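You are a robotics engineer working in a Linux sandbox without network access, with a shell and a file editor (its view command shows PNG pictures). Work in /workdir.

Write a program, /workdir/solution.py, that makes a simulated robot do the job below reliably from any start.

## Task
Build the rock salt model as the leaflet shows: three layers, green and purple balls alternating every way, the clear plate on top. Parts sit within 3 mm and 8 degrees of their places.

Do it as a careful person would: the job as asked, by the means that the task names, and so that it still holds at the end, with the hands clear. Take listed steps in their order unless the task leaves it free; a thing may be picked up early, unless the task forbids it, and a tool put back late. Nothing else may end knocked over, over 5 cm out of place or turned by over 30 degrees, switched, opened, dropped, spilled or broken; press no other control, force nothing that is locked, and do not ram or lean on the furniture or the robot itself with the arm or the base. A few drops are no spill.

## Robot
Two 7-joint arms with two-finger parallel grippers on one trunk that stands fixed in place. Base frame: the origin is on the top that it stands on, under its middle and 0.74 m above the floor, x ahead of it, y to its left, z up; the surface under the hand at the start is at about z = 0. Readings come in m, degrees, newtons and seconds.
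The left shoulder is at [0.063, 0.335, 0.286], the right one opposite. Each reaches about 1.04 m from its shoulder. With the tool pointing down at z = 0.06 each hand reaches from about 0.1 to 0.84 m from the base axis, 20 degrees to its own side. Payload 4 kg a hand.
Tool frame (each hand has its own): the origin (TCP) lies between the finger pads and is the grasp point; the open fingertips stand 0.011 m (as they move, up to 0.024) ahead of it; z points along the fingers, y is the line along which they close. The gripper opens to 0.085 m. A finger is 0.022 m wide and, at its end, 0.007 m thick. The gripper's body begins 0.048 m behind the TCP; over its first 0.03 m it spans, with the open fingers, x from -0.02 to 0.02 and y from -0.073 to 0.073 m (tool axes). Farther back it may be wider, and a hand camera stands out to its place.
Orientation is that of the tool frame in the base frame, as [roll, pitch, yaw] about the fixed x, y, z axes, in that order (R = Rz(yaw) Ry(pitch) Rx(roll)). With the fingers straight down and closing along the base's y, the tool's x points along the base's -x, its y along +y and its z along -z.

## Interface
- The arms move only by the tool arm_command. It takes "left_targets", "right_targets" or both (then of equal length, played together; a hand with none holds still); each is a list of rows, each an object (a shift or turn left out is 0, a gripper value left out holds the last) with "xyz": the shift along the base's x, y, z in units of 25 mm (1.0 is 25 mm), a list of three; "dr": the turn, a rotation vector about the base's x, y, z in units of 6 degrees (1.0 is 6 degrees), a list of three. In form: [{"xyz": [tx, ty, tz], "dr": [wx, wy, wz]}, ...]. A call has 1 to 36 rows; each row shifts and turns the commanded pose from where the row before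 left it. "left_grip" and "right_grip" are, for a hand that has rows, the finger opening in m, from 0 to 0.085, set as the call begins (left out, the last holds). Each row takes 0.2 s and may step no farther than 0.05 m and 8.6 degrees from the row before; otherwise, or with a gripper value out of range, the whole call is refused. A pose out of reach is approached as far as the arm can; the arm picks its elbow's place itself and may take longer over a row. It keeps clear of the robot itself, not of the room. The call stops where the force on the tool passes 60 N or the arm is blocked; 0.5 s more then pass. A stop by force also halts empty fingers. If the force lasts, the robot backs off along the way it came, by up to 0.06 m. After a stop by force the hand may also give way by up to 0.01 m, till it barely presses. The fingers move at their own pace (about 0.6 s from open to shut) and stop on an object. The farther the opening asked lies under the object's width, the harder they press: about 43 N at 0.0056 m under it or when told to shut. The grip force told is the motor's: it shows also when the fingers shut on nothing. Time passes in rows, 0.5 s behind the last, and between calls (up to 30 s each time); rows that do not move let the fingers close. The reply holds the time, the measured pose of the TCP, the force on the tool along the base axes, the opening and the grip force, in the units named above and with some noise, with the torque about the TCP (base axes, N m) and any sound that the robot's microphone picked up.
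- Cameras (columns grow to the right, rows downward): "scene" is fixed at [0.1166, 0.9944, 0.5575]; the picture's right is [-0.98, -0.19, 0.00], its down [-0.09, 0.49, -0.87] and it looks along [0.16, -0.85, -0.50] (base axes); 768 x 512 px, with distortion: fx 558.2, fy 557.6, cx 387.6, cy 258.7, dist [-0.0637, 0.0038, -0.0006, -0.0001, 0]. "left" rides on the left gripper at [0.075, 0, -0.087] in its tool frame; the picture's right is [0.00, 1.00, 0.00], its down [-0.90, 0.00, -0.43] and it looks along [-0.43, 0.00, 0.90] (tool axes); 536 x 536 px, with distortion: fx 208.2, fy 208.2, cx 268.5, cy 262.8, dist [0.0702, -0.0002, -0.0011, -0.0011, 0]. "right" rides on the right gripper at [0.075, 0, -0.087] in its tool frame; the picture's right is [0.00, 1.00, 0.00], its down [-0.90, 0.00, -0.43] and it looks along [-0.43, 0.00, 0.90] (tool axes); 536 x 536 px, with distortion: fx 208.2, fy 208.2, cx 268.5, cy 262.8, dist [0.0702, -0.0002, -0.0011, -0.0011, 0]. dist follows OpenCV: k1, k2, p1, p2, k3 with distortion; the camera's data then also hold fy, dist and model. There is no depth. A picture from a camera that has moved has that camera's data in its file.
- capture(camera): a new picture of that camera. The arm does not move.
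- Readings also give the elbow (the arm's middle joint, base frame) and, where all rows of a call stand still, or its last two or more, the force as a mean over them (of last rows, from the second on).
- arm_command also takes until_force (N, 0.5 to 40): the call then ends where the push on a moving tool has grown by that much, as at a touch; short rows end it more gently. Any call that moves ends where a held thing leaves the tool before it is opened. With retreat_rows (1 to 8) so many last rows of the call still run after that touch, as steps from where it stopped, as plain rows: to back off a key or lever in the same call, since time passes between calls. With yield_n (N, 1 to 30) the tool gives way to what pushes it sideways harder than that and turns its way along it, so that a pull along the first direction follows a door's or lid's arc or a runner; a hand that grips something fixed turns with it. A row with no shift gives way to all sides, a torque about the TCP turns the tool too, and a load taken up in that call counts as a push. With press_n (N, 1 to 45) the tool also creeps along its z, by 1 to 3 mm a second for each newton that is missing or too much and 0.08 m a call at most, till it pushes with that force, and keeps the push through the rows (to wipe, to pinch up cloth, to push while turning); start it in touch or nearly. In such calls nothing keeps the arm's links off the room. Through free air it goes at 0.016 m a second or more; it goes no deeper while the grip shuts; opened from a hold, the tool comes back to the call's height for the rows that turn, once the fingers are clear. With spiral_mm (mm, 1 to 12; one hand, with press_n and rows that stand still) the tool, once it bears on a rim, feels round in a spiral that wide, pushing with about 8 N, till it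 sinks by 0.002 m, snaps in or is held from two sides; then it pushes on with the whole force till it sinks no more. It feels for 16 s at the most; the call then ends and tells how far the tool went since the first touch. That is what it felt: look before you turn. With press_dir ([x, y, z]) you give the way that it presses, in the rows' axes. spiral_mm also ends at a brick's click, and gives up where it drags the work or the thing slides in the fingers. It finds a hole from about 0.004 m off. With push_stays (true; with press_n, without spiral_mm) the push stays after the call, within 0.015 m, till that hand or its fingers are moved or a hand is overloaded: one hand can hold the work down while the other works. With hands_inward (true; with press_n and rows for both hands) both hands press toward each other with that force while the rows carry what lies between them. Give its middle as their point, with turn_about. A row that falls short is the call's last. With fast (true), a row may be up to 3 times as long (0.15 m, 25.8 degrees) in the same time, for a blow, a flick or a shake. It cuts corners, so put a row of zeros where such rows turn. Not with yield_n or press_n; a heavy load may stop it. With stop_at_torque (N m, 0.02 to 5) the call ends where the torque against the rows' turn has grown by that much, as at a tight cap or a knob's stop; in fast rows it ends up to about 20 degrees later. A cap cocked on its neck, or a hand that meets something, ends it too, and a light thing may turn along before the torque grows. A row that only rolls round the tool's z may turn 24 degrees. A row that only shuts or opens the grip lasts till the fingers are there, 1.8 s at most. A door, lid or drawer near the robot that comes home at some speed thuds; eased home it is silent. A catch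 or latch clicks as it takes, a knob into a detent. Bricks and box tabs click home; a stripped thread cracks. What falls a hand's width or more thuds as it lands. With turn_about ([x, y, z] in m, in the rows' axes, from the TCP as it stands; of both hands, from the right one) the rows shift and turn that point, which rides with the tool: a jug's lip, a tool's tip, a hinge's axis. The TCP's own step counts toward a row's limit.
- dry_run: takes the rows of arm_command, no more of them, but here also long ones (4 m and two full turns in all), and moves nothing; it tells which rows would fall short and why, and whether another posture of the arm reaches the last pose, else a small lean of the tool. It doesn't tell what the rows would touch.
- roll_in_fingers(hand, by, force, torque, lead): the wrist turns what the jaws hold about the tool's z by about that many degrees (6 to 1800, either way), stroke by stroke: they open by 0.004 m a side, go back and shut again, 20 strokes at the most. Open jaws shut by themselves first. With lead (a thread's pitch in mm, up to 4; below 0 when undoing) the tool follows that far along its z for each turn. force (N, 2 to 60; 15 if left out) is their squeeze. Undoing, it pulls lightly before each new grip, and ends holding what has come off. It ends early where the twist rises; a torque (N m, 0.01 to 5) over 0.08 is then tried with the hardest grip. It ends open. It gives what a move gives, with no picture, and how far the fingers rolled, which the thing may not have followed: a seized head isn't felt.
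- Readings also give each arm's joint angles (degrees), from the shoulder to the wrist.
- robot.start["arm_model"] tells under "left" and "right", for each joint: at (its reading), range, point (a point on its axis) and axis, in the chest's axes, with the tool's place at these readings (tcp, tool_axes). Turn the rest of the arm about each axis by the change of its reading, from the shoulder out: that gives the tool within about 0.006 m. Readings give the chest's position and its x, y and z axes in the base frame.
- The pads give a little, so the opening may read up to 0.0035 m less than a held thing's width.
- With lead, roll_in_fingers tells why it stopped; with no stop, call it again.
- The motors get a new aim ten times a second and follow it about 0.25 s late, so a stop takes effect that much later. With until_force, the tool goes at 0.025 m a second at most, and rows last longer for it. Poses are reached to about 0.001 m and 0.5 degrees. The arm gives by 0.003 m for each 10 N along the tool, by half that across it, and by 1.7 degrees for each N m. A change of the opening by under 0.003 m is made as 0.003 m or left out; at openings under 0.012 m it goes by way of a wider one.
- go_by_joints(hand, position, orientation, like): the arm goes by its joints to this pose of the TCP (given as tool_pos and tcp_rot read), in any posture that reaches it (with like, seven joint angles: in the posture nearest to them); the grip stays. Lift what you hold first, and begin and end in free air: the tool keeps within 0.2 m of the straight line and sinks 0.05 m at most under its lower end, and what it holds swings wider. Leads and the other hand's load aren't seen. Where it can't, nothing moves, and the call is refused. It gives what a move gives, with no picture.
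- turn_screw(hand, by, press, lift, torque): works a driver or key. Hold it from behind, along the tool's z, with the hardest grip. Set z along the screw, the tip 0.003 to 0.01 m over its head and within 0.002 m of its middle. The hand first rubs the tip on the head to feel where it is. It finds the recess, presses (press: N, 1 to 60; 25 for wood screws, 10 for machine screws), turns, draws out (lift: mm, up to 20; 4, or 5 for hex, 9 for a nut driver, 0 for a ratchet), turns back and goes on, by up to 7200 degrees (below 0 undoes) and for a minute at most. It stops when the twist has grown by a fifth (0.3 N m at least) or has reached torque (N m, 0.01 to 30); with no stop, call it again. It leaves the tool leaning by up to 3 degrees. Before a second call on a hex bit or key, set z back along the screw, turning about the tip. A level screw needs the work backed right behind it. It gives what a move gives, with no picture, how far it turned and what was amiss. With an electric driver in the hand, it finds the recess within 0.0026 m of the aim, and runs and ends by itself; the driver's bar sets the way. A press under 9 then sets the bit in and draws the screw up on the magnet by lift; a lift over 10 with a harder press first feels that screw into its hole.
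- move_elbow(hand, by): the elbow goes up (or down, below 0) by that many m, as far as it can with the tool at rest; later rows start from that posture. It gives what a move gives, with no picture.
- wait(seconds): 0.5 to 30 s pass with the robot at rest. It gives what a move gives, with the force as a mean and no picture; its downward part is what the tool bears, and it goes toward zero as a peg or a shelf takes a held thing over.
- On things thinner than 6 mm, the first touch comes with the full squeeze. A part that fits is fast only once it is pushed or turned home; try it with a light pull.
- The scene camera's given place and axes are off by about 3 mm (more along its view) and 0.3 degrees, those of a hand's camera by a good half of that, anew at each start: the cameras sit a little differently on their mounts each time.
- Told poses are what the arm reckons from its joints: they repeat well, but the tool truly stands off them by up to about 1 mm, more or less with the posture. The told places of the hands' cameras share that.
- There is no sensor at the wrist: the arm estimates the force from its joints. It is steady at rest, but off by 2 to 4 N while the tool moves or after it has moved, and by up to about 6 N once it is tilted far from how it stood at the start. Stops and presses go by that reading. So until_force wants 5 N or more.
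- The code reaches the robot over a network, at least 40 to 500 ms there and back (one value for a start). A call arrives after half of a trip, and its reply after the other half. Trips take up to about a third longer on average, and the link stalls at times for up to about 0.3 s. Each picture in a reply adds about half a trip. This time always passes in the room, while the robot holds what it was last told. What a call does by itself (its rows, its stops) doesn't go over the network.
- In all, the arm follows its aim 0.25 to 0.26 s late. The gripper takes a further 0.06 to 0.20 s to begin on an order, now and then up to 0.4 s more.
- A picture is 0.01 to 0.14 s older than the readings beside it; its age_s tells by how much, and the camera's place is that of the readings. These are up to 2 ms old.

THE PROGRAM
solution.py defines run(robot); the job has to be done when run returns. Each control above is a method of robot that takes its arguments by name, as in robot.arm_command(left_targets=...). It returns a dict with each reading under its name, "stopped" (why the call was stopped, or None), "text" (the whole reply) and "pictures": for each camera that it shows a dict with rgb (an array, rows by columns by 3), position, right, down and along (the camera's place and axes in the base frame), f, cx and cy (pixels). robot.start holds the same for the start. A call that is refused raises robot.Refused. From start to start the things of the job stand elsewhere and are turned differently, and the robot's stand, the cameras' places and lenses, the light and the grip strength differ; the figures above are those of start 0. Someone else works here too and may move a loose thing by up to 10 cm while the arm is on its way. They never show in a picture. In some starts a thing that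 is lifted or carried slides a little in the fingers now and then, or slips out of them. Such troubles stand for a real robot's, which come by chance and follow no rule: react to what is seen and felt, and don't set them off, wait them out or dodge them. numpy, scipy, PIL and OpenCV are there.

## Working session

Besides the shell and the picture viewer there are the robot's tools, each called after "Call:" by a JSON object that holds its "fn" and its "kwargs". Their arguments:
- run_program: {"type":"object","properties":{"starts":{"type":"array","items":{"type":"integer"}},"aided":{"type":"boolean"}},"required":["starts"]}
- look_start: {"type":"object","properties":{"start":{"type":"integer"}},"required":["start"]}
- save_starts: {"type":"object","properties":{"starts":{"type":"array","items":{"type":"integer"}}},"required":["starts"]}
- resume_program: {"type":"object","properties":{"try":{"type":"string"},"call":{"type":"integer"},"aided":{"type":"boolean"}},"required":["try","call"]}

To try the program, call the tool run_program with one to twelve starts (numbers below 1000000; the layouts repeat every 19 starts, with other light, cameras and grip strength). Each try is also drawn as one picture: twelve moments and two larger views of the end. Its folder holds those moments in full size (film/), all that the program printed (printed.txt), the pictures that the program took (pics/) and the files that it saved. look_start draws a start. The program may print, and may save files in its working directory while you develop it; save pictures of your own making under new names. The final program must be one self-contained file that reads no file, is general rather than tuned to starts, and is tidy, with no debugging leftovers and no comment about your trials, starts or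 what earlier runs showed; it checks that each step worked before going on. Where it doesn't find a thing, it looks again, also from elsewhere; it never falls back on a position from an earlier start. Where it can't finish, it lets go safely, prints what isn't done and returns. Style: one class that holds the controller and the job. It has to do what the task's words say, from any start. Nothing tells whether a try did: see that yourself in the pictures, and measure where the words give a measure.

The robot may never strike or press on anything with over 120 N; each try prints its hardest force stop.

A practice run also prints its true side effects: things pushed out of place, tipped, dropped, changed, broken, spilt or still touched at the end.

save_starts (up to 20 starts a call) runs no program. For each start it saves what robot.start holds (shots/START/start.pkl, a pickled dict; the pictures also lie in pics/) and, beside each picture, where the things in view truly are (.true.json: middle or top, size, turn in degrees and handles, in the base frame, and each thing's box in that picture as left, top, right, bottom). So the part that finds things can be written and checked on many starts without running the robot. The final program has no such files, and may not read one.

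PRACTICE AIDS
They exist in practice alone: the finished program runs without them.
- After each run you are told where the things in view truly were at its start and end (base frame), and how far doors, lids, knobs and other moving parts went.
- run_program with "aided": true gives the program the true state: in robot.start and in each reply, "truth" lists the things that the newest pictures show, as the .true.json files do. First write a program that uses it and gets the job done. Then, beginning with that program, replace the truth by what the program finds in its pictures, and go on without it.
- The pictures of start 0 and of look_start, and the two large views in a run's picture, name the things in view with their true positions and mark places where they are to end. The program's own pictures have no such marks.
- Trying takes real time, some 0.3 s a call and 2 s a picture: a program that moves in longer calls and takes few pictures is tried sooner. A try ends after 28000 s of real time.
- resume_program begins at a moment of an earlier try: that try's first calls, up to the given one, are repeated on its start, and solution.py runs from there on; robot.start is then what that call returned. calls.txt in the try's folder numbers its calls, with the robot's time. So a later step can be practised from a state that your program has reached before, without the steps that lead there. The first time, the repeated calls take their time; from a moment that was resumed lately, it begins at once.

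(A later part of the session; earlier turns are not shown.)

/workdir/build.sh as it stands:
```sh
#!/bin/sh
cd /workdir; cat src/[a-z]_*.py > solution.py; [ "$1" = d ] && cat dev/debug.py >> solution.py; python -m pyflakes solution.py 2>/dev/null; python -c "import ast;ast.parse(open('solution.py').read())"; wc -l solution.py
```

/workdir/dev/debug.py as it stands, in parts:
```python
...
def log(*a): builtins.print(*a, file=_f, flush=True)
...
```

Call:
{"fn": "run_program", "kwargs": {"starts": [160,161,162,163,164,165,166,167,168,169,170,171]}}

```text
start 160: the program ran to its end; ended at 735 s after 371 calls; force stops 0; side effects: none; picture: runs/032_start160/film.png
truly, at the start (base frame, m): lattice base middle [0.282, 0.086, 0.083], turned 170.0 degrees; green chloride ball middle [0.273, -0.2, 0.034], turned -90.0 degrees; purple sodium ball middle [0.404, 0.02, 0.022], turned 47.0 degrees; green chloride ball middle [0.399, -0.07, 0.022], turned -3.0 degrees; purple sodium ball middle [0.191, -0.335, 0.022], turned -94.0 degrees; purple sodium ball middle [0.216, -0.168, 0.022], turned -93.0 degrees; green chloride ball middle [0.168, 0.113, 0.022], turned 49.0 degrees; purple sodium ball middle [0.402, 0.398, 0.022], turned -39.0 degrees; green chloride ball middle [0.374, 0.315, 0.022], turned -5.0 degrees; green chloride ball middle [0.247, 0.433, 0.022], turned -122.0 degrees; purple sodium ball middle [0.2, -0.041, 0.022], turned 24.0 degrees; green chloride ball middle [0.179, 0.387, 0.022], turned 18.0 degrees; purple sodium ball middle [0.196, 0.323, 0.022], turned -142.0 degrees; top plate middle [0.278, -0.377, 0.014], turned 23.0 degrees; leaflet middle [0.586, 0.079, 0.133], turned -74.0 degrees; peg board middle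 [0.301, -0.12, 0.014], turned -88.0 degrees
truly, at the end (base frame, m): lattice base middle [0.282, 0.086, 0.083], turned 170.0 degrees; green chloride ball middle [0.299, 0.06, 0.086], turned -23.0 degrees; purple sodium ball middle [0.3, 0.059, 0.042], turned 42.0 degrees; green chloride ball middle [0.308, 0.103, 0.042], turned 87.0 degrees; purple sodium ball middle [0.264, 0.111, 0.13], turned -85.0 degrees; purple sodium ball middle [0.256, 0.068, 0.086], turned 89.0 degrees; green chloride ball middle [0.257, 0.068, 0.042], turned 44.0 degrees; purple sodium ball middle [0.307, 0.103, 0.086], turned -46.0 degrees; green chloride ball middle [0.264, 0.111, 0.086], turned -64.0 degrees; green chloride ball middle [0.257, 0.067, 0.13], turned 92.0 degrees; purple sodium ball middle [0.263, 0.111, 0.042], turned 132.0 degrees; green chloride ball middle [0.307, 0.103, 0.13], turned 1.0 degrees; purple sodium ball middle [0.299, 0.06, 0.13], turned -174.0 degrees; top plate middle [0.281, 0.086, 0.165], turned 170.0 degrees; collection rack middle [0.355, -0.855, 0.042], turned -90.0 degrees; peg board middle [0.295, 0.29, 0.014], turned -90.0 degrees
purple: in place
green: in place
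green: in place
purple: in place
purple: in place
purple: in place
green: in place
green: in place
green: in place
purple: in place
purple: in place
green: in place
plate: in place
The model is built.

start 161: the program ran to its end; ended at 524 s after 302 calls; force stops 0; side effects: none; picture: runs/032_start161/film.png
truly, at the start (base frame, m): lattice base middle [0.406, 0.033, 0.083], turned 2.0 degrees; green chloride ball middle [0.28, -0.086, 0.022], turned 52.0 degrees; purple sodium ball middle [0.221, -0.015, 0.022], turned -100.0 degrees; green chloride ball middle [0.462, -0.236, 0.022], turned 112.0 degrees; purple sodium ball middle [0.376, -0.134, 0.034], turned 139.0 degrees; purple sodium ball middle [0.427, -0.099, 0.022], turned -43.0 degrees; green chloride ball middle [0.266, -0.169, 0.022], turned 7.0 degrees; purple sodium ball middle [0.25, 0.063, 0.022], turned 110.0 degrees; green chloride ball middle [0.227, 0.147, 0.022], turned 50.0 degrees; green chloride ball middle [0.449, 0.235, 0.022], turned 63.0 degrees; purple sodium ball middle [0.335, 0.147, 0.022], turned 61.0 degrees; green chloride ball middle [0.264, 0.34, 0.022], turned -169.0 degrees; purple sodium ball middle [0.269, 0.285, 0.022], turned -13.0 degrees; top plate middle [0.398, -0.364, 0.014], turned 49.0 degrees; peg board middle [0.345, -0.18, 0.014], turned -90.0 degrees; leaflet middle [0.625, 0.062, 0.133], turned -79.0 degrees
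truly, at the end (base frame, m): lattice base middle [0.406, 0.033, 0.083], turned 2.0 degrees; green chloride ball middle [0.382, 0.054, 0.086], turned -118.0 degrees; purple sodium ball middle [0.429, 0.011, 0.13], turned 173.0 degrees; green chloride ball middle [0.385, 0.01, 0.042], turned -147.0 degrees; purple sodium ball middle [0.427, 0.056, 0.086], turned 147.0 degrees; purple sodium ball middle [0.429, 0.012, 0.042], turned 111.0 degrees; green chloride ball middle [0.427, 0.055, 0.13], turned 68.0 degrees; purple sodium ball middle [0.383, 0.055, 0.042], turned -133.0 degrees; green chloride ball middle [0.426, 0.056, 0.042], turned 144.0 degrees; green chloride ball middle [0.428, 0.012, 0.086], turned -7.0 degrees; purple sodium ball middle [0.383, 0.054, 0.13], turned -43.0 degrees; green chloride ball middle [0.385, 0.01, 0.13], turned 73.0 degrees; purple sodium ball middle [0.385, 0.01, 0.086], turned -65.0 degrees; top plate middle [0.406, 0.033, 0.165], turned 92.0 degrees
green: in place
purple: in place
purple: in place
green: in place
purple: in place
purple: in place
green: in place
green: in place
green: in place
purple: in place
purple: in place
green: in place
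plate: in place
The model is built.

start 162: the program ran to its end; ended at 894 s after 436 calls; force stops 0; side effects: none; picture: runs/032_start162/film.png
truly, at the start (base frame, m): lattice base middle [0.335, 0.063, 0.083], turned 89.0 degrees; green chloride ball middle [0.146, 0.012, 0.022], turned -11.0 degrees; purple sodium ball middle [0.122, 0.057, 0.022], turned 173.0 degrees; green chloride ball middle [0.296, -0.352, 0.022], turned -91.0 degrees; purple sodium ball middle [0.334, 0.181, 0.022], turned -109.0 degrees; purple sodium ball middle [0.162, -0.36, 0.022], turned 80.0 degrees; green chloride ball middle [0.333, -0.119, 0.022], turned -88.0 degrees; green chloride ball middle [0.373, -0.064, 0.022], turned -137.0 degrees; green chloride ball middle [0.165, 0.386, 0.022], turned -9.0 degrees; purple sodium ball middle [0.141, 0.21, 0.022], turned -102.0 degrees; green chloride ball middle [0.321, 0.227, 0.022], turned 7.0 degrees; top plate middle [0.053, -0.188, 0.014], turned -100.0 degrees; leaflet middle [0.554, 0.131, 0.133], turned -91.0 degrees; peg board middle [0.245, -0.13, 0.014], turned -90.0 degrees; peg board middle [0.245, 0.29, 0.014], turned -90.0 degrees
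truly, at the end (base frame, m): lattice base middle [0.335, 0.063, 0.083], turned 89.0 degrees; green chloride ball middle [0.357, 0.085, 0.086], turned -100.0 degrees; purple sodium ball middle [0.313, 0.086, 0.086], turned 4.0 degrees; green chloride ball middle [0.313, 0.085, 0.13], turned 90.0 degrees; purple sodium ball middle [0.357, 0.085, 0.042], turned 13.0 degrees; purple sodium ball middle [0.357, 0.086, 0.13], turned 128.0 degrees; green chloride ball middle [0.313, 0.042, 0.086], turned -96.0 degrees; purple sodium ball middle [0.312, 0.042, 0.13], turned -77.0 degrees; green chloride ball middle [0.356, 0.041, 0.042], turned 41.0 degrees; green chloride ball middle [0.356, 0.041, 0.13], turned -89.0 degrees; purple sodium ball middle [0.357, 0.041, 0.086], turned -117.0 degrees; green chloride ball middle [0.313, 0.086, 0.042], turned 152.0 degrees; purple sodium ball middle [0.312, 0.042, 0.042], turned -109.0 degrees; top plate middle [0.335, 0.064, 0.165], turned 89.0 degrees; collection rack middle [0.305, -0.855, 0.042], turned -90.0 degrees
purple: in place
purple: in place
green: in place
green: in place
purple: in place
green: in place
green: in place
purple: in place
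green: in place
purple: in place
green: in place
purple: in place
plate: in place
The model is built.

start 163: the program ran to its end; ended at 546 s after 311 calls; force stops 0; side effects: none; picture: runs/032_start163/film.png
truly, at the start (base frame, m): lattice base middle [0.333, 0.166, 0.083], turned -88.0 degrees; green chloride ball middle [0.469, 0.06, 0.022], turned 128.0 degrees; purple sodium ball middle [0.28, -0.247, 0.022], turned 42.0 degrees; green chloride ball middle [0.351, -0.259, 0.022], turned -168.0 degrees; purple sodium ball middle [0.451, -0.039, 0.022], turned -21.0 degrees; purple sodium ball middle [0.355, -0.026, 0.034], turned 26.0 degrees; green chloride ball middle [0.408, -0.146, 0.022], turned 92.0 degrees; purple sodium ball middle [0.443, 0.29, 0.022], turned 13.0 degrees; green chloride ball middle [0.317, 0.441, 0.022], turned 135.0 degrees; green chloride ball middle [0.217, 0.139, 0.022], turned 45.0 degrees; purple sodium ball middle [0.346, 0.349, 0.034], turned -74.0 degrees; green chloride ball middle [0.267, 0.291, 0.022], turned -60.0 degrees; purple sodium ball middle [0.267, 0.342, 0.022], turned -132.0 degrees; top plate middle [0.111, 0.012, 0.014], turned -100.0 degrees; peg board middle [0.345, 0.34, 0.014], turned -90.0 degrees; peg board middle [0.351, -0.046, 0.014], turned -101.0 degrees
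truly, at the end (base frame, m): lattice base middle [0.333, 0.166, 0.083], turned -88.0 degrees; green chloride ball middle [0.356, 0.144, 0.042], turned -57.0 degrees; purple sodium ball middle [0.309, 0.187, 0.086], turned 41.0 degrees; green chloride ball middle [0.356, 0.145, 0.13], turned -166.0 degrees; purple sodium ball middle [0.353, 0.189, 0.042], turned 62.0 degrees; purple sodium ball middle [0.312, 0.142, 0.042], turned 147.0 degrees; green chloride ball middle [0.354, 0.189, 0.086], turned -9.0 degrees; purple sodium ball middle [0.355, 0.145, 0.086], turned -53.0 degrees; green chloride ball middle [0.31, 0.187, 0.13], turned -72.0 degrees; green chloride ball middle [0.31, 0.187, 0.042], turned -133.0 degrees; purple sodium ball middle [0.354, 0.189, 0.13], turned 4.0 degrees; green chloride ball middle [0.311, 0.143, 0.086], turned -29.0 degrees; purple sodium ball middle [0.312, 0.143, 0.13], turned 66.0 degrees; top plate middle [0.332, 0.165, 0.165], turned -178.0 degrees; collection rack middle [0.405, -0.805, 0.042], turned -90.0 degrees; peg board middle [0.345, 0.34, 0.014], turned -90.0 degrees
green: in place
green: in place
purple: in place
purple: in place
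green: in place
green: in place
purple: in place
purple: in place
green: in place
purple: in place
purple: in place
green: in place
plate: in place
The model is built.

start 164: the program ran to its end; ended at 702 s after 359 calls; force stops 0; side effects: none; picture: runs/032_start164/film.png
truly, at the start (base frame, m): lattice base middle [0.456, 0.029, 0.083], turned -114.0 degrees; green chloride ball middle [0.46, 0.212, 0.022], turned 133.0 degrees; purple sodium ball middle [0.232, -0.176, 0.022], turned 179.0 degrees; green chloride ball middle [0.258, -0.229, 0.022], turned 93.0 degrees; purple sodium ball middle [0.426, -0.233, 0.022], turned -107.0 degrees; purple sodium ball middle [0.408, -0.156, 0.022], turned -87.0 degrees; green chloride ball middle [0.325, -0.14, 0.034], turned 19.0 degrees; purple sodium ball middle [0.299, 0.378, 0.022], turned 17.0 degrees; green chloride ball middle [0.289, 0.146, 0.022], turned -171.0 degrees; green chloride ball middle [0.237, 0.143, 0.022], turned 93.0 degrees; purple sodium ball middle [0.23, 0.012, 0.022], turned -178.0 degrees; green chloride ball middle [0.245, 0.351, 0.022], turned 35.0 degrees; purple sodium ball middle [0.223, 0.101, 0.022], turned 87.0 degrees; top plate middle [0.205, -0.327, 0.014], turned -133.0 degrees; peg board middle [0.345, -0.18, 0.014], turned -90.0 degrees; leaflet middle [0.678, 0.073, 0.133], turned -93.0 degrees
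truly, at the end (base frame, m): lattice base middle [0.456, 0.029, 0.083], turned -114.0 degrees; green chloride ball middle [0.445, 0.057, 0.042], turned -18.0 degrees; purple sodium ball middle [0.427, 0.018, 0.042], turned -10.0 degrees; green chloride ball middle [0.426, 0.017, 0.086], turned -26.0 degrees; purple sodium ball middle [0.467, 0.0, 0.086], turned 170.0 degrees; purple sodium ball middle [0.485, 0.04, 0.13], turned 174.0 degrees; green chloride ball middle [0.468, 0.0, 0.042], turned 29.0 degrees; purple sodium ball middle [0.427, 0.017, 0.13], turned -168.0 degrees; green chloride ball middle [0.444, 0.058, 0.13], turned -136.0 degrees; green chloride ball middle [0.484, 0.041, 0.086], turned 175.0 degrees; purple sodium ball middle [0.485, 0.04, 0.042], turned 117.0 degrees; green chloride ball middle [0.467, 0.0, 0.13], turned 27.0 degrees; purple sodium ball middle [0.445, 0.057, 0.086], turned -168.0 degrees; top plate middle [0.456, 0.029, 0.165], turned 156.0 degrees
purple: in place
green: in place
green: in place
purple: in place
purple: in place
green: in place
green: in place
purple: in place
green: in place
purple: in place
green: in place
purple: in place
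plate: in place
The model is built.

start 165: the program ran to its end; ended at 743 s after 390 calls; force stops 0; side effects: none; picture: runs/032_start165/film.png
truly, at the start (base frame, m): lattice base middle [0.287, 0.008, 0.083], turned 84.0 degrees; green chloride ball middle [0.166, -0.133, 0.022], turned -115.0 degrees; purple sodium ball middle [0.398, -0.073, 0.022], turned -172.0 degrees; green chloride ball middle [0.389, -0.15, 0.016], turned 87.0 degrees; purple sodium ball middle [0.371, -0.288, 0.022], turned -12.0 degrees; purple sodium ball middle [0.243, -0.335, 0.022], turned 165.0 degrees; green chloride ball middle [0.283, -0.11, 0.022], turned -30.0 degrees; purple sodium ball middle [0.171, 0.139, 0.022], turned 14.0 degrees; green chloride ball middle [0.388, 0.135, 0.022], turned -132.0 degrees; green chloride ball middle [0.222, 0.202, 0.022], turned 97.0 degrees; purple sodium ball middle [0.386, 0.076, 0.022], turned -10.0 degrees; green chloride ball middle [0.375, 0.279, 0.022], turned 9.0 degrees; purple sodium ball middle [0.218, 0.149, 0.022], turned -91.0 degrees; top plate middle [0.416, -0.384, 0.014], turned 174.0 degrees; peg board middle [0.295, 0.19, 0.014], turned -90.0 degrees; leaflet middle [0.625, -0.1, 0.133], turned -93.0 degrees
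truly, at the end (base frame, m): lattice base middle [0.287, 0.008, 0.083], turned 84.0 degrees; green chloride ball middle [0.311, 0.028, 0.086], turned 55.0 degrees; purple sodium ball middle [0.266, 0.032, 0.086], turned -5.0 degrees; green chloride ball middle [0.267, 0.033, 0.13], turned 61.0 degrees; purple sodium ball middle [0.306, -0.016, 0.086], turned -62.0 degrees; purple sodium ball middle [0.262, -0.012, 0.13], turned 144.0 degrees; green chloride ball middle [0.262, -0.011, 0.086], turned 143.0 degrees; purple sodium ball middle [0.31, 0.028, 0.042], turned -82.0 degrees; green chloride ball middle [0.267, 0.033, 0.042], turned 47.0 degrees; green chloride ball middle [0.306, -0.016, 0.042], turned 55.0 degrees; purple sodium ball middle [0.262, -0.012, 0.042], turned -9.0 degrees; green chloride ball middle [0.307, -0.016, 0.13], turned -66.0 degrees; purple sodium ball middle [0.311, 0.028, 0.13], turned 85.0 degrees; top plate middle [0.287, 0.009, 0.165], turned 174.0 degrees
green: in place
purple: in place
purple: in place
green: in place
purple: in place
purple: not held
green: in place
green: in place
purple: in place
green: in place
purple: in place
green: in place
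purple: in place
plate: in place
The model is built.

start 166: the program ran to its end; ended at 804 s after 433 calls; force stops 0; side effects: none; picture: runs/032_start166/film.png
truly, at the start (base frame, m): lattice base middle [0.291, 0.049, 0.083], turned 84.0 degrees; green chloride ball middle [0.168, -0.365, 0.022], turned 79.0 degrees; purple sodium ball middle [0.336, -0.321, 0.022], turned -17.0 degrees; green chloride ball middle [0.123, -0.142, 0.022], turned 128.0 degrees; purple sodium ball middle [0.253, -0.138, 0.034], turned -147.0 degrees; purple sodium ball middle [0.237, -0.181, 0.034], turned 102.0 degrees; green chloride ball middle [0.153, 0.057, 0.022], turned 55.0 degrees; purple sodium ball middle [0.256, 0.366, 0.022], turned 66.0 degrees; green chloride ball middle [0.354, 0.21, 0.022], turned -169.0 degrees; green chloride ball middle [0.151, -0.078, 0.022], turned 88.0 degrees; purple sodium ball middle [0.342, 0.287, 0.022], turned -79.0 degrees; green chloride ball middle [0.172, -0.01, 0.022], turned 151.0 degrees; purple sodium ball middle [0.14, 0.196, 0.022], turned 54.0 degrees; top plate middle [0.365, -0.247, 0.014], turned -104.0 degrees; leaflet middle [0.559, 0.079, 0.133], turned -97.0 degrees; peg board middle [0.245, 0.24, 0.014], turned -90.0 degrees
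truly, at the end (base frame, m): lattice base middle [0.291, 0.049, 0.083], turned 84.0 degrees; green chloride ball middle [0.271, 0.074, 0.13], turned 130.0 degrees; purple sodium ball middle [0.27, 0.073, 0.086], turned -70.0 degrees; green chloride ball middle [0.267, 0.03, 0.086], turned 25.0 degrees; purple sodium ball middle [0.267, 0.029, 0.042], turned 48.0 degrees; purple sodium ball middle [0.311, 0.025, 0.086], turned -150.0 degrees; green chloride ball middle [0.311, 0.025, 0.042], turned -121.0 degrees; purple sodium ball middle [0.267, 0.029, 0.13], turned -88.0 degrees; green chloride ball middle [0.271, 0.073, 0.042], turned 34.0 degrees; green chloride ball middle [0.315, 0.069, 0.086], turned -92.0 degrees; purple sodium ball middle [0.314, 0.069, 0.042], turned 0.0 degrees; green chloride ball middle [0.311, 0.025, 0.13], turned 55.0 degrees; purple sodium ball middle [0.315, 0.069, 0.13], turned 137.0 degrees; top plate middle [0.291, 0.049, 0.165], turned -5.0 degrees
green: in place
green: in place
purple: in place
purple: in place
purple: in place
green: in place
green: in place
purple: in place
green: in place
purple: in place
purple: in place
green: not held
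green: in place
plate: in place
The model is built.

start 167: the program ran to its end; ended at 840 s after 364 calls; force stops 0; side effects: none; picture: runs/032_start167/film.png
truly, at the start (base frame, m): lattice base middle [0.33, 0.126, 0.083], turned 96.0 degrees; green chloride ball middle [0.172, 0.042, 0.022], turned -99.0 degrees; purple sodium ball middle [0.263, -0.24, 0.022], turned 133.0 degrees; green chloride ball middle [0.204, -0.278, 0.022], turned -23.0 degrees; purple sodium ball middle [0.214, 0.182, 0.022], turned 128.0 degrees; purple sodium ball middle [0.26, -0.07, 0.034], turned 30.0 degrees; green chloride ball middle [0.378, -0.219, 0.022], turned 0.0 degrees; purple sodium ball middle [0.276, 0.483, 0.022], turned 112.0 degrees; green chloride ball middle [0.219, 0.128, 0.022], turned -169.0 degrees; green chloride ball middle [0.193, 0.271, 0.022], turned 39.0 degrees; purple sodium ball middle [0.356, 0.359, 0.022], turned -105.0 degrees; green chloride ball middle [0.39, 0.277, 0.022], turned -64.0 degrees; purple sodium ball middle [0.218, 0.389, 0.022], turned -41.0 degrees; top plate middle [0.353, -0.298, 0.014], turned -159.0 degrees; leaflet middle [0.545, 0.02, 0.133], turned -83.0 degrees; peg board middle [0.239, -0.111, 0.014], turned -107.0 degrees
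truly, at the end (base frame, m): lattice base middle [0.328, 0.072, 0.083], turned 96.0 degrees; green chloride ball middle [0.353, 0.052, 0.042], turned 91.0 degrees; purple sodium ball middle [0.353, 0.052, 0.086], turned 48.0 degrees; green chloride ball middle [0.353, 0.053, 0.13], turned -91.0 degrees; purple sodium ball middle [0.348, 0.096, 0.042], turned -143.0 degrees; purple sodium ball middle [0.308, 0.049, 0.042], turned 102.0 degrees; green chloride ball middle [0.347, 0.096, 0.086], turned 4.0 degrees; purple sodium ball middle [0.304, 0.092, 0.086], turned 168.0 degrees; green chloride ball middle [0.305, 0.092, 0.042], turned -81.0 degrees; green chloride ball middle [0.304, 0.091, 0.13], turned -178.0 degrees; purple sodium ball middle [0.347, 0.096, 0.13], turned -55.0 degrees; green chloride ball middle [0.309, 0.048, 0.086], turned -142.0 degrees; purple sodium ball middle [0.309, 0.048, 0.13], turned -175.0 degrees; top plate middle [0.329, 0.072, 0.165], turned 97.0 degrees; collection rack middle [0.355, -0.805, 0.042], turned -90.0 degrees; peg board middle [0.295, 0.34, 0.014], turned -90.0 degrees
purple: in place
green: in place
green: in place
purple: in place
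green: in place
purple: in place
green: in place
purple: in place
green: in place
purple: in place
green: in place
purple: in place
plate: in place
The model is built.

start 168: the program ran to its end; ended at 748 s after 405 calls; force stops 0; side effects: none; picture: runs/032_start168/film.png
truly, at the start (base frame, m): lattice base middle [0.384, -0.049, 0.083], turned -73.0 degrees; green chloride ball middle [0.427, -0.256, 0.022], turned 105.0 degrees; purple sodium ball middle [0.38, -0.468, 0.022], turned 117.0 degrees; green chloride ball middle [0.223, -0.114, 0.022], turned -81.0 degrees; purple sodium ball middle [0.326, -0.173, 0.022], turned -16.0 degrees; purple sodium ball middle [0.428, -0.324, 0.022], turned 70.0 degrees; green chloride ball middle [0.341, -0.326, 0.034], turned -46.0 degrees; purple sodium ball middle [0.257, 0.208, 0.022], turned -90.0 degrees; green chloride ball middle [0.31, 0.183, 0.034], turned 115.0 degrees; green chloride ball middle [0.446, 0.124, 0.022], turned 134.0 degrees; purple sodium ball middle [0.357, 0.267, 0.022], turned -160.0 degrees; green chloride ball middle [0.421, 0.219, 0.022], turned -139.0 degrees; purple sodium ball middle [0.228, 0.116, 0.022], turned -127.0 degrees; top plate middle [0.147, -0.446, 0.014], turned 24.0 degrees; leaflet middle [0.589, -0.168, 0.133], turned -91.0 degrees; peg board middle [0.345, 0.14, 0.014], turned -90.0 degrees
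truly, at the end (base frame, m): lattice base middle [0.384, -0.049, 0.083], turned -73.0 degrees; green chloride ball middle [0.399, -0.021, 0.086], turned -164.0 degrees; purple sodium ball middle [0.399, -0.022, 0.042], turned -153.0 degrees; green chloride ball middle [0.412, -0.063, 0.042], turned -162.0 degrees; purple sodium ball middle [0.37, -0.076, 0.042], turned -66.0 degrees; purple sodium ball middle [0.369, -0.076, 0.13], turned 12.0 degrees; green chloride ball middle [0.357, -0.034, 0.13], turned 120.0 degrees; purple sodium ball middle [0.357, -0.034, 0.086], turned 17.0 degrees; green chloride ball middle [0.412, -0.064, 0.13], turned -53.0 degrees; green chloride ball middle [0.357, -0.034, 0.042], turned -127.0 degrees; purple sodium ball middle [0.399, -0.021, 0.13], turned -161.0 degrees; green chloride ball middle [0.369, -0.076, 0.086], turned -95.0 degrees; purple sodium ball middle [0.412, -0.064, 0.086], turned 49.0 degrees; top plate middle [0.385, -0.049, 0.165], turned 17.0 degrees; peg board middle [0.345, -0.28, 0.014], turned -90.0 degrees
green: in place
purple: in place
green: in place
purple: in place
purple: in place
purple: in place
green: in place
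green: in place
purple: in place
purple: in place
green: in place
green: in place
plate: in place
The model is built.

start 169: the program ran to its end; ended at 625 s after 339 calls; force stops 0; side effects: none; picture: runs/032_start169/film.png
truly, at the start (base frame, m): lattice base middle [0.315, 0.137, 0.083], turned -167.0 degrees; green chloride ball middle [0.419, -0.074, 0.022], turned 96.0 degrees; purple sodium ball middle [0.276, -0.227, 0.022], turned -131.0 degrees; green chloride ball middle [0.441, -0.13, 0.022], turned 155.0 degrees; purple sodium ball middle [0.319, -0.267, 0.022], turned 93.0 degrees; purple sodium ball middle [0.247, -0.175, 0.022], turned -107.0 degrees; green chloride ball middle [0.274, -0.306, 0.022], turned -97.0 degrees; purple sodium ball middle [0.368, 0.399, 0.034], turned -179.0 degrees; green chloride ball middle [0.372, 0.329, 0.034], turned -62.0 degrees; green chloride ball middle [0.461, 0.085, 0.022], turned -60.0 degrees; purple sodium ball middle [0.472, 0.382, 0.022], turned 93.0 degrees; green chloride ball middle [0.347, 0.475, 0.022], turned -133.0 degrees; purple sodium ball middle [0.266, 0.28, 0.022], turned 40.0 degrees; top plate middle [0.473, -0.225, 0.014], turned 59.0 degrees; peg board middle [0.345, -0.103, 0.014], turned -89.0 degrees; peg board middle [0.386, 0.328, 0.014], turned -87.0 degrees
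truly, at the end (base frame, m): lattice base middle [0.315, 0.137, 0.083], turned -167.0 degrees; green chloride ball middle [0.298, 0.111, 0.13], turned 80.0 degrees; purple sodium ball middle [0.331, 0.163, 0.086], turned 39.0 degrees; green chloride ball middle [0.298, 0.11, 0.042], turned 67.0 degrees; purple sodium ball middle [0.298, 0.111, 0.086], turned 137.0 degrees; green chloride ball middle [0.288, 0.153, 0.086], turned -102.0 degrees; purple sodium ball middle [0.288, 0.153, 0.13], turned 14.0 degrees; green chloride ball middle [0.341, 0.121, 0.086], turned -156.0 degrees; green chloride ball middle [0.331, 0.164, 0.042], turned 58.0 degrees; purple sodium ball middle [0.341, 0.12, 0.042], turned 35.0 degrees; green chloride ball middle [0.331, 0.164, 0.13], turned -47.0 degrees; purple sodium ball middle [0.288, 0.154, 0.042], turned 135.0 degrees; top plate middle [0.315, 0.138, 0.165], turned 13.0 degrees; collection rack middle [0.405, -0.805, 0.042], turned -90.0 degrees; peg board middle [0.386, 0.328, 0.014], turned -87.0 degrees; manifold lid middle [0.295, -0.805, 0.016], turned -90.0 degrees
green: in place
purple: in place
green: in place
purple: in place
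purple: in place
purple: in place
green: in place
green: in place
purple: in place
green: in place
purple: in place
green: in place
plate: in place
The model is built.

start 170: the program ran to its end; ended at 658 s after 361 calls; force stops 0; side effects: none; picture: runs/032_start170/film.png
truly, at the start (base frame, m): lattice base middle [0.279, -0.056, 0.083], turned -88.0 degrees; green chloride ball middle [0.206, 0.051, 0.022], turned 167.0 degrees; purple sodium ball middle [0.174, -0.353, 0.022], turned -34.0 degrees; green chloride ball middle [0.372, -0.322, 0.022], turned 98.0 degrees; purple sodium ball middle [0.319, -0.359, 0.022], turned -145.0 degrees; purple sodium ball middle [0.396, -0.214, 0.022], turned -73.0 degrees; green chloride ball middle [0.21, -0.172, 0.022], turned -117.0 degrees; purple sodium ball middle [0.165, -0.026, 0.022], turned 65.0 degrees; green chloride ball middle [0.411, -0.055, 0.022], turned -104.0 degrees; green chloride ball middle [0.204, 0.167, 0.022], turned 105.0 degrees; purple sodium ball middle [0.39, 0.301, 0.022], turned 130.0 degrees; green chloride ball middle [0.394, 0.251, 0.022], turned 58.0 degrees; purple sodium ball middle [0.273, 0.325, 0.022], turned 81.0 degrees; top plate middle [0.226, -0.479, 0.014], turned 49.0 degrees; leaflet middle [0.576, -0.138, 0.133], turned -93.0 degrees; peg board middle [0.295, 0.19, 0.014], turned -90.0 degrees
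truly, at the end (base frame, m): lattice base middle [0.279, -0.056, 0.083], turned -88.0 degrees; green chloride ball middle [0.258, -0.078, 0.086], turned 60.0 degrees; purple sodium ball middle [0.258, -0.079, 0.13], turned -49.0 degrees; green chloride ball middle [0.256, -0.035, 0.13], turned 99.0 degrees; purple sodium ball middle [0.3, -0.033, 0.13], turned 77.0 degrees; purple sodium ball middle [0.258, -0.079, 0.042], turned -161.0 degrees; green chloride ball middle [0.257, -0.034, 0.042], turned -10.0 degrees; purple sodium ball middle [0.3, -0.033, 0.042], turned 143.0 degrees; green chloride ball middle [0.302, -0.077, 0.042], turned 152.0 degrees; purple sodium ball middle [0.302, -0.077, 0.086], turned 32.0 degrees; green chloride ball middle [0.302, -0.077, 0.13], turned 25.0 degrees; top plate middle [0.28, -0.056, 0.165], turned 92.0 degrees
green: in place
purple: in place
green: in place
purple: in place
purple: in place
green: in place
green: in place
purple: in place
green: in place
purple: in place
purple: in place
green: in place
plate: in place
The model is built.

start 171: the program ran to its end; ended at 568 s after 329 calls; force stops 0; side effects: none; picture: runs/032_start171/film.png
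truly, at the start (base frame, m): lattice base middle [0.382, 0.17, 0.083], turned -170.0 degrees; green chloride ball middle [0.187, -0.154, 0.022], turned 67.0 degrees; purple sodium ball middle [0.371, -0.046, 0.022], turned -86.0 degrees; green chloride ball middle [0.35, -0.24, 0.022], turned -17.0 degrees; purple sodium ball middle [0.385, -0.004, 0.022], turned 99.0 degrees; purple sodium ball middle [0.303, 0.032, 0.034], turned -64.0 degrees; green chloride ball middle [0.421, 0.05, 0.022], turned -144.0 degrees; purple sodium ball middle [0.208, 0.238, 0.022], turned -84.0 degrees; green chloride ball middle [0.184, 0.173, 0.022], turned 148.0 degrees; green chloride ball middle [0.28, 0.539, 0.022], turned 121.0 degrees; purple sodium ball middle [0.237, 0.134, 0.022], turned 110.0 degrees; green chloride ball middle [0.15, 0.497, 0.022], turned -93.0 degrees; purple sodium ball middle [0.328, 0.277, 0.022], turned 90.0 degrees; top plate middle [0.147, 0.005, 0.014], turned 165.0 degrees; peg board middle [0.295, -0.03, 0.014], turned -90.0 degrees; peg board middle [0.242, 0.432, 0.014], turned -75.0 degrees
truly, at the end (base frame, m): lattice base middle [0.382, 0.17, 0.083], turned -170.0 degrees; green chloride ball middle [0.408, 0.152, 0.086], turned 4.0 degrees; purple sodium ball middle [0.408, 0.152, 0.13], turned -121.0 degrees; green chloride ball middle [0.357, 0.188, 0.086], turned -16.0 degrees; purple sodium ball middle [0.408, 0.152, 0.042], turned 20.0 degrees; purple sodium ball middle [0.4, 0.196, 0.086], turned 12.0 degrees; green chloride ball middle [0.4, 0.196, 0.042], turned -24.0 degrees; purple sodium ball middle [0.365, 0.145, 0.086], turned -157.0 degrees; green chloride ball middle [0.365, 0.145, 0.042], turned 18.0 degrees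; green chloride ball middle [0.365, 0.144, 0.13], turned 26.0 degrees; purple sodium ball middle [0.357, 0.188, 0.042], turned 179.0 degrees; green chloride ball middle [0.4, 0.195, 0.13], turned -49.0 degrees; purple sodium ball middle [0.357, 0.189, 0.13], turned -95.0 degrees; top plate middle [0.383, 0.17, 0.165], turned -80.0 degrees; collection rack middle [0.355, -0.755, 0.042], turned -90.0 degrees; peg board middle [0.242, 0.432, 0.014], turned -75.0 degrees
green: in place
purple: in place
green: in place
purple: in place
purple: in place
purple: in place
green: in place
green: in place
purple: in place
purple: in place
green: in place
green: in place
plate: in place
The model is built.
```

View /workdir/runs/032_start167/film.png

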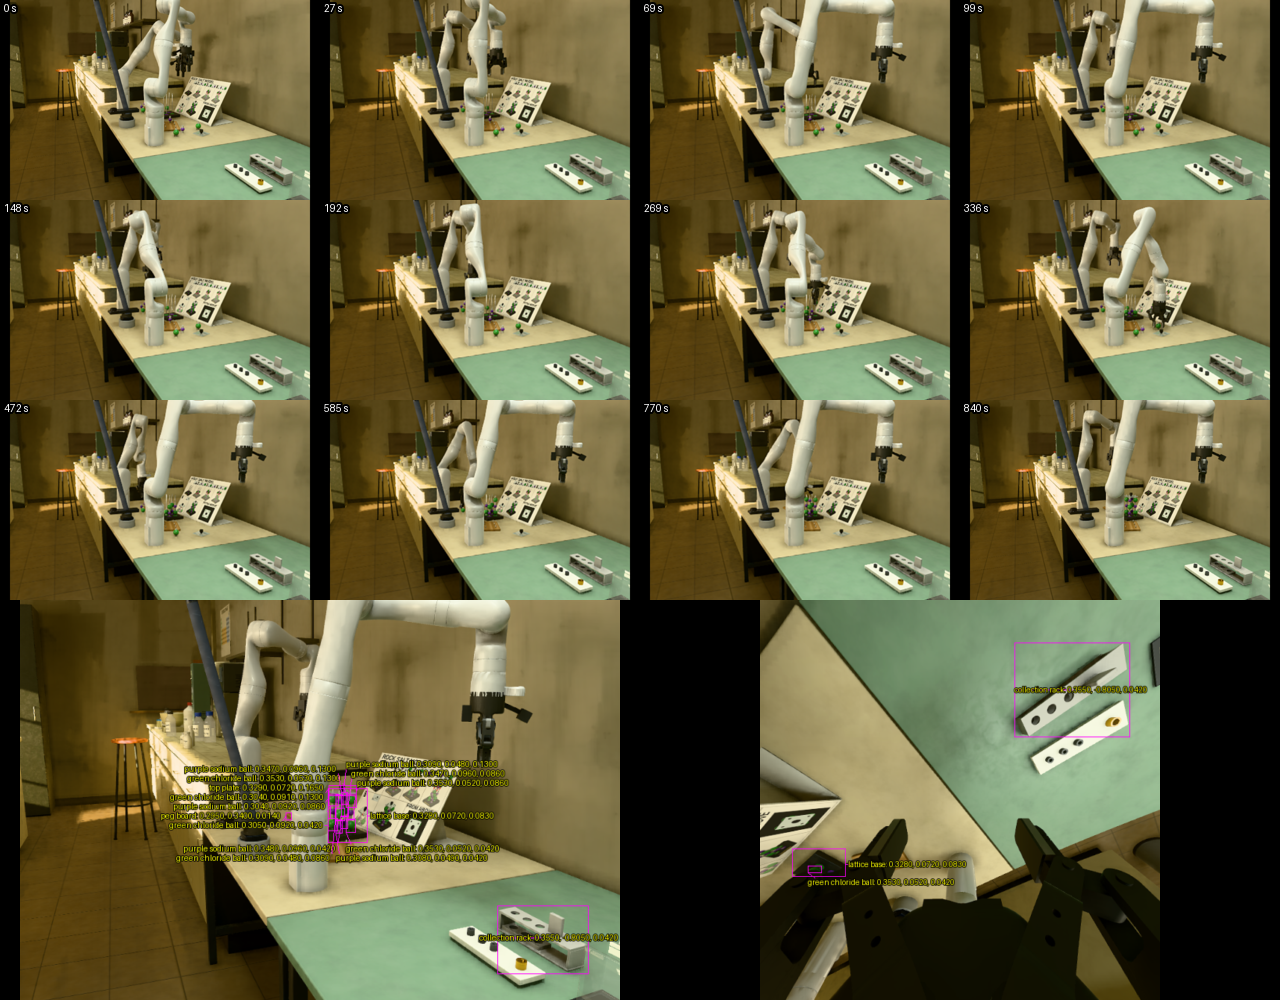

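```bash
cd /workdir && ls runs/032_start167 && ls runs/032_start167/pics | wc -l && head -12 runs/032_start167/calls.txt | cut -c1-150
```

```text
calls.txt
film
film.png
pics
printed.txt
solution.py
214
1 5.8 s arm_command
2 14.0 s arm_command
3 16.6 s arm_command
4 17.1 s capture
5 22.1 s arm_command
6 22.6 s capture
7 27.2 s arm_command
8 27.7 s capture
9 33.4 s arm_command
10 37.0 s arm_command
11 37.5 s capture
12 42.4 s arm_command
```

```bash
cd /workdir && ./build.sh d && cat > dev/sum.sh <<'EOF'
#!/bin/sh
for d in runs/$1_start*; do f=$d/log.txt; echo ${d##*start} giveway $(grep -c "GIVE WAY" $f) miss $(grep -c "^MISS" $f) notheld $(grep -c "not held" $f) unseen $(grep -c "not seen in" $f) surveys $(grep -c "^SURVEY" $f) fail $(grep -c "FAIL" $f) recount $(grep -c "^RECOUNT" $f) putdown $(grep -c "^plan_put_down" $f) heldunseen $(grep -c "UNSEEN" $f) basefalse $(grep -c "^base False" $f) $(tail -2 $f | tr '\n' ' ' | cut -c1-70); done
EOF
chmod +x dev/sum.sh
```

```text
1734 solution.py
```

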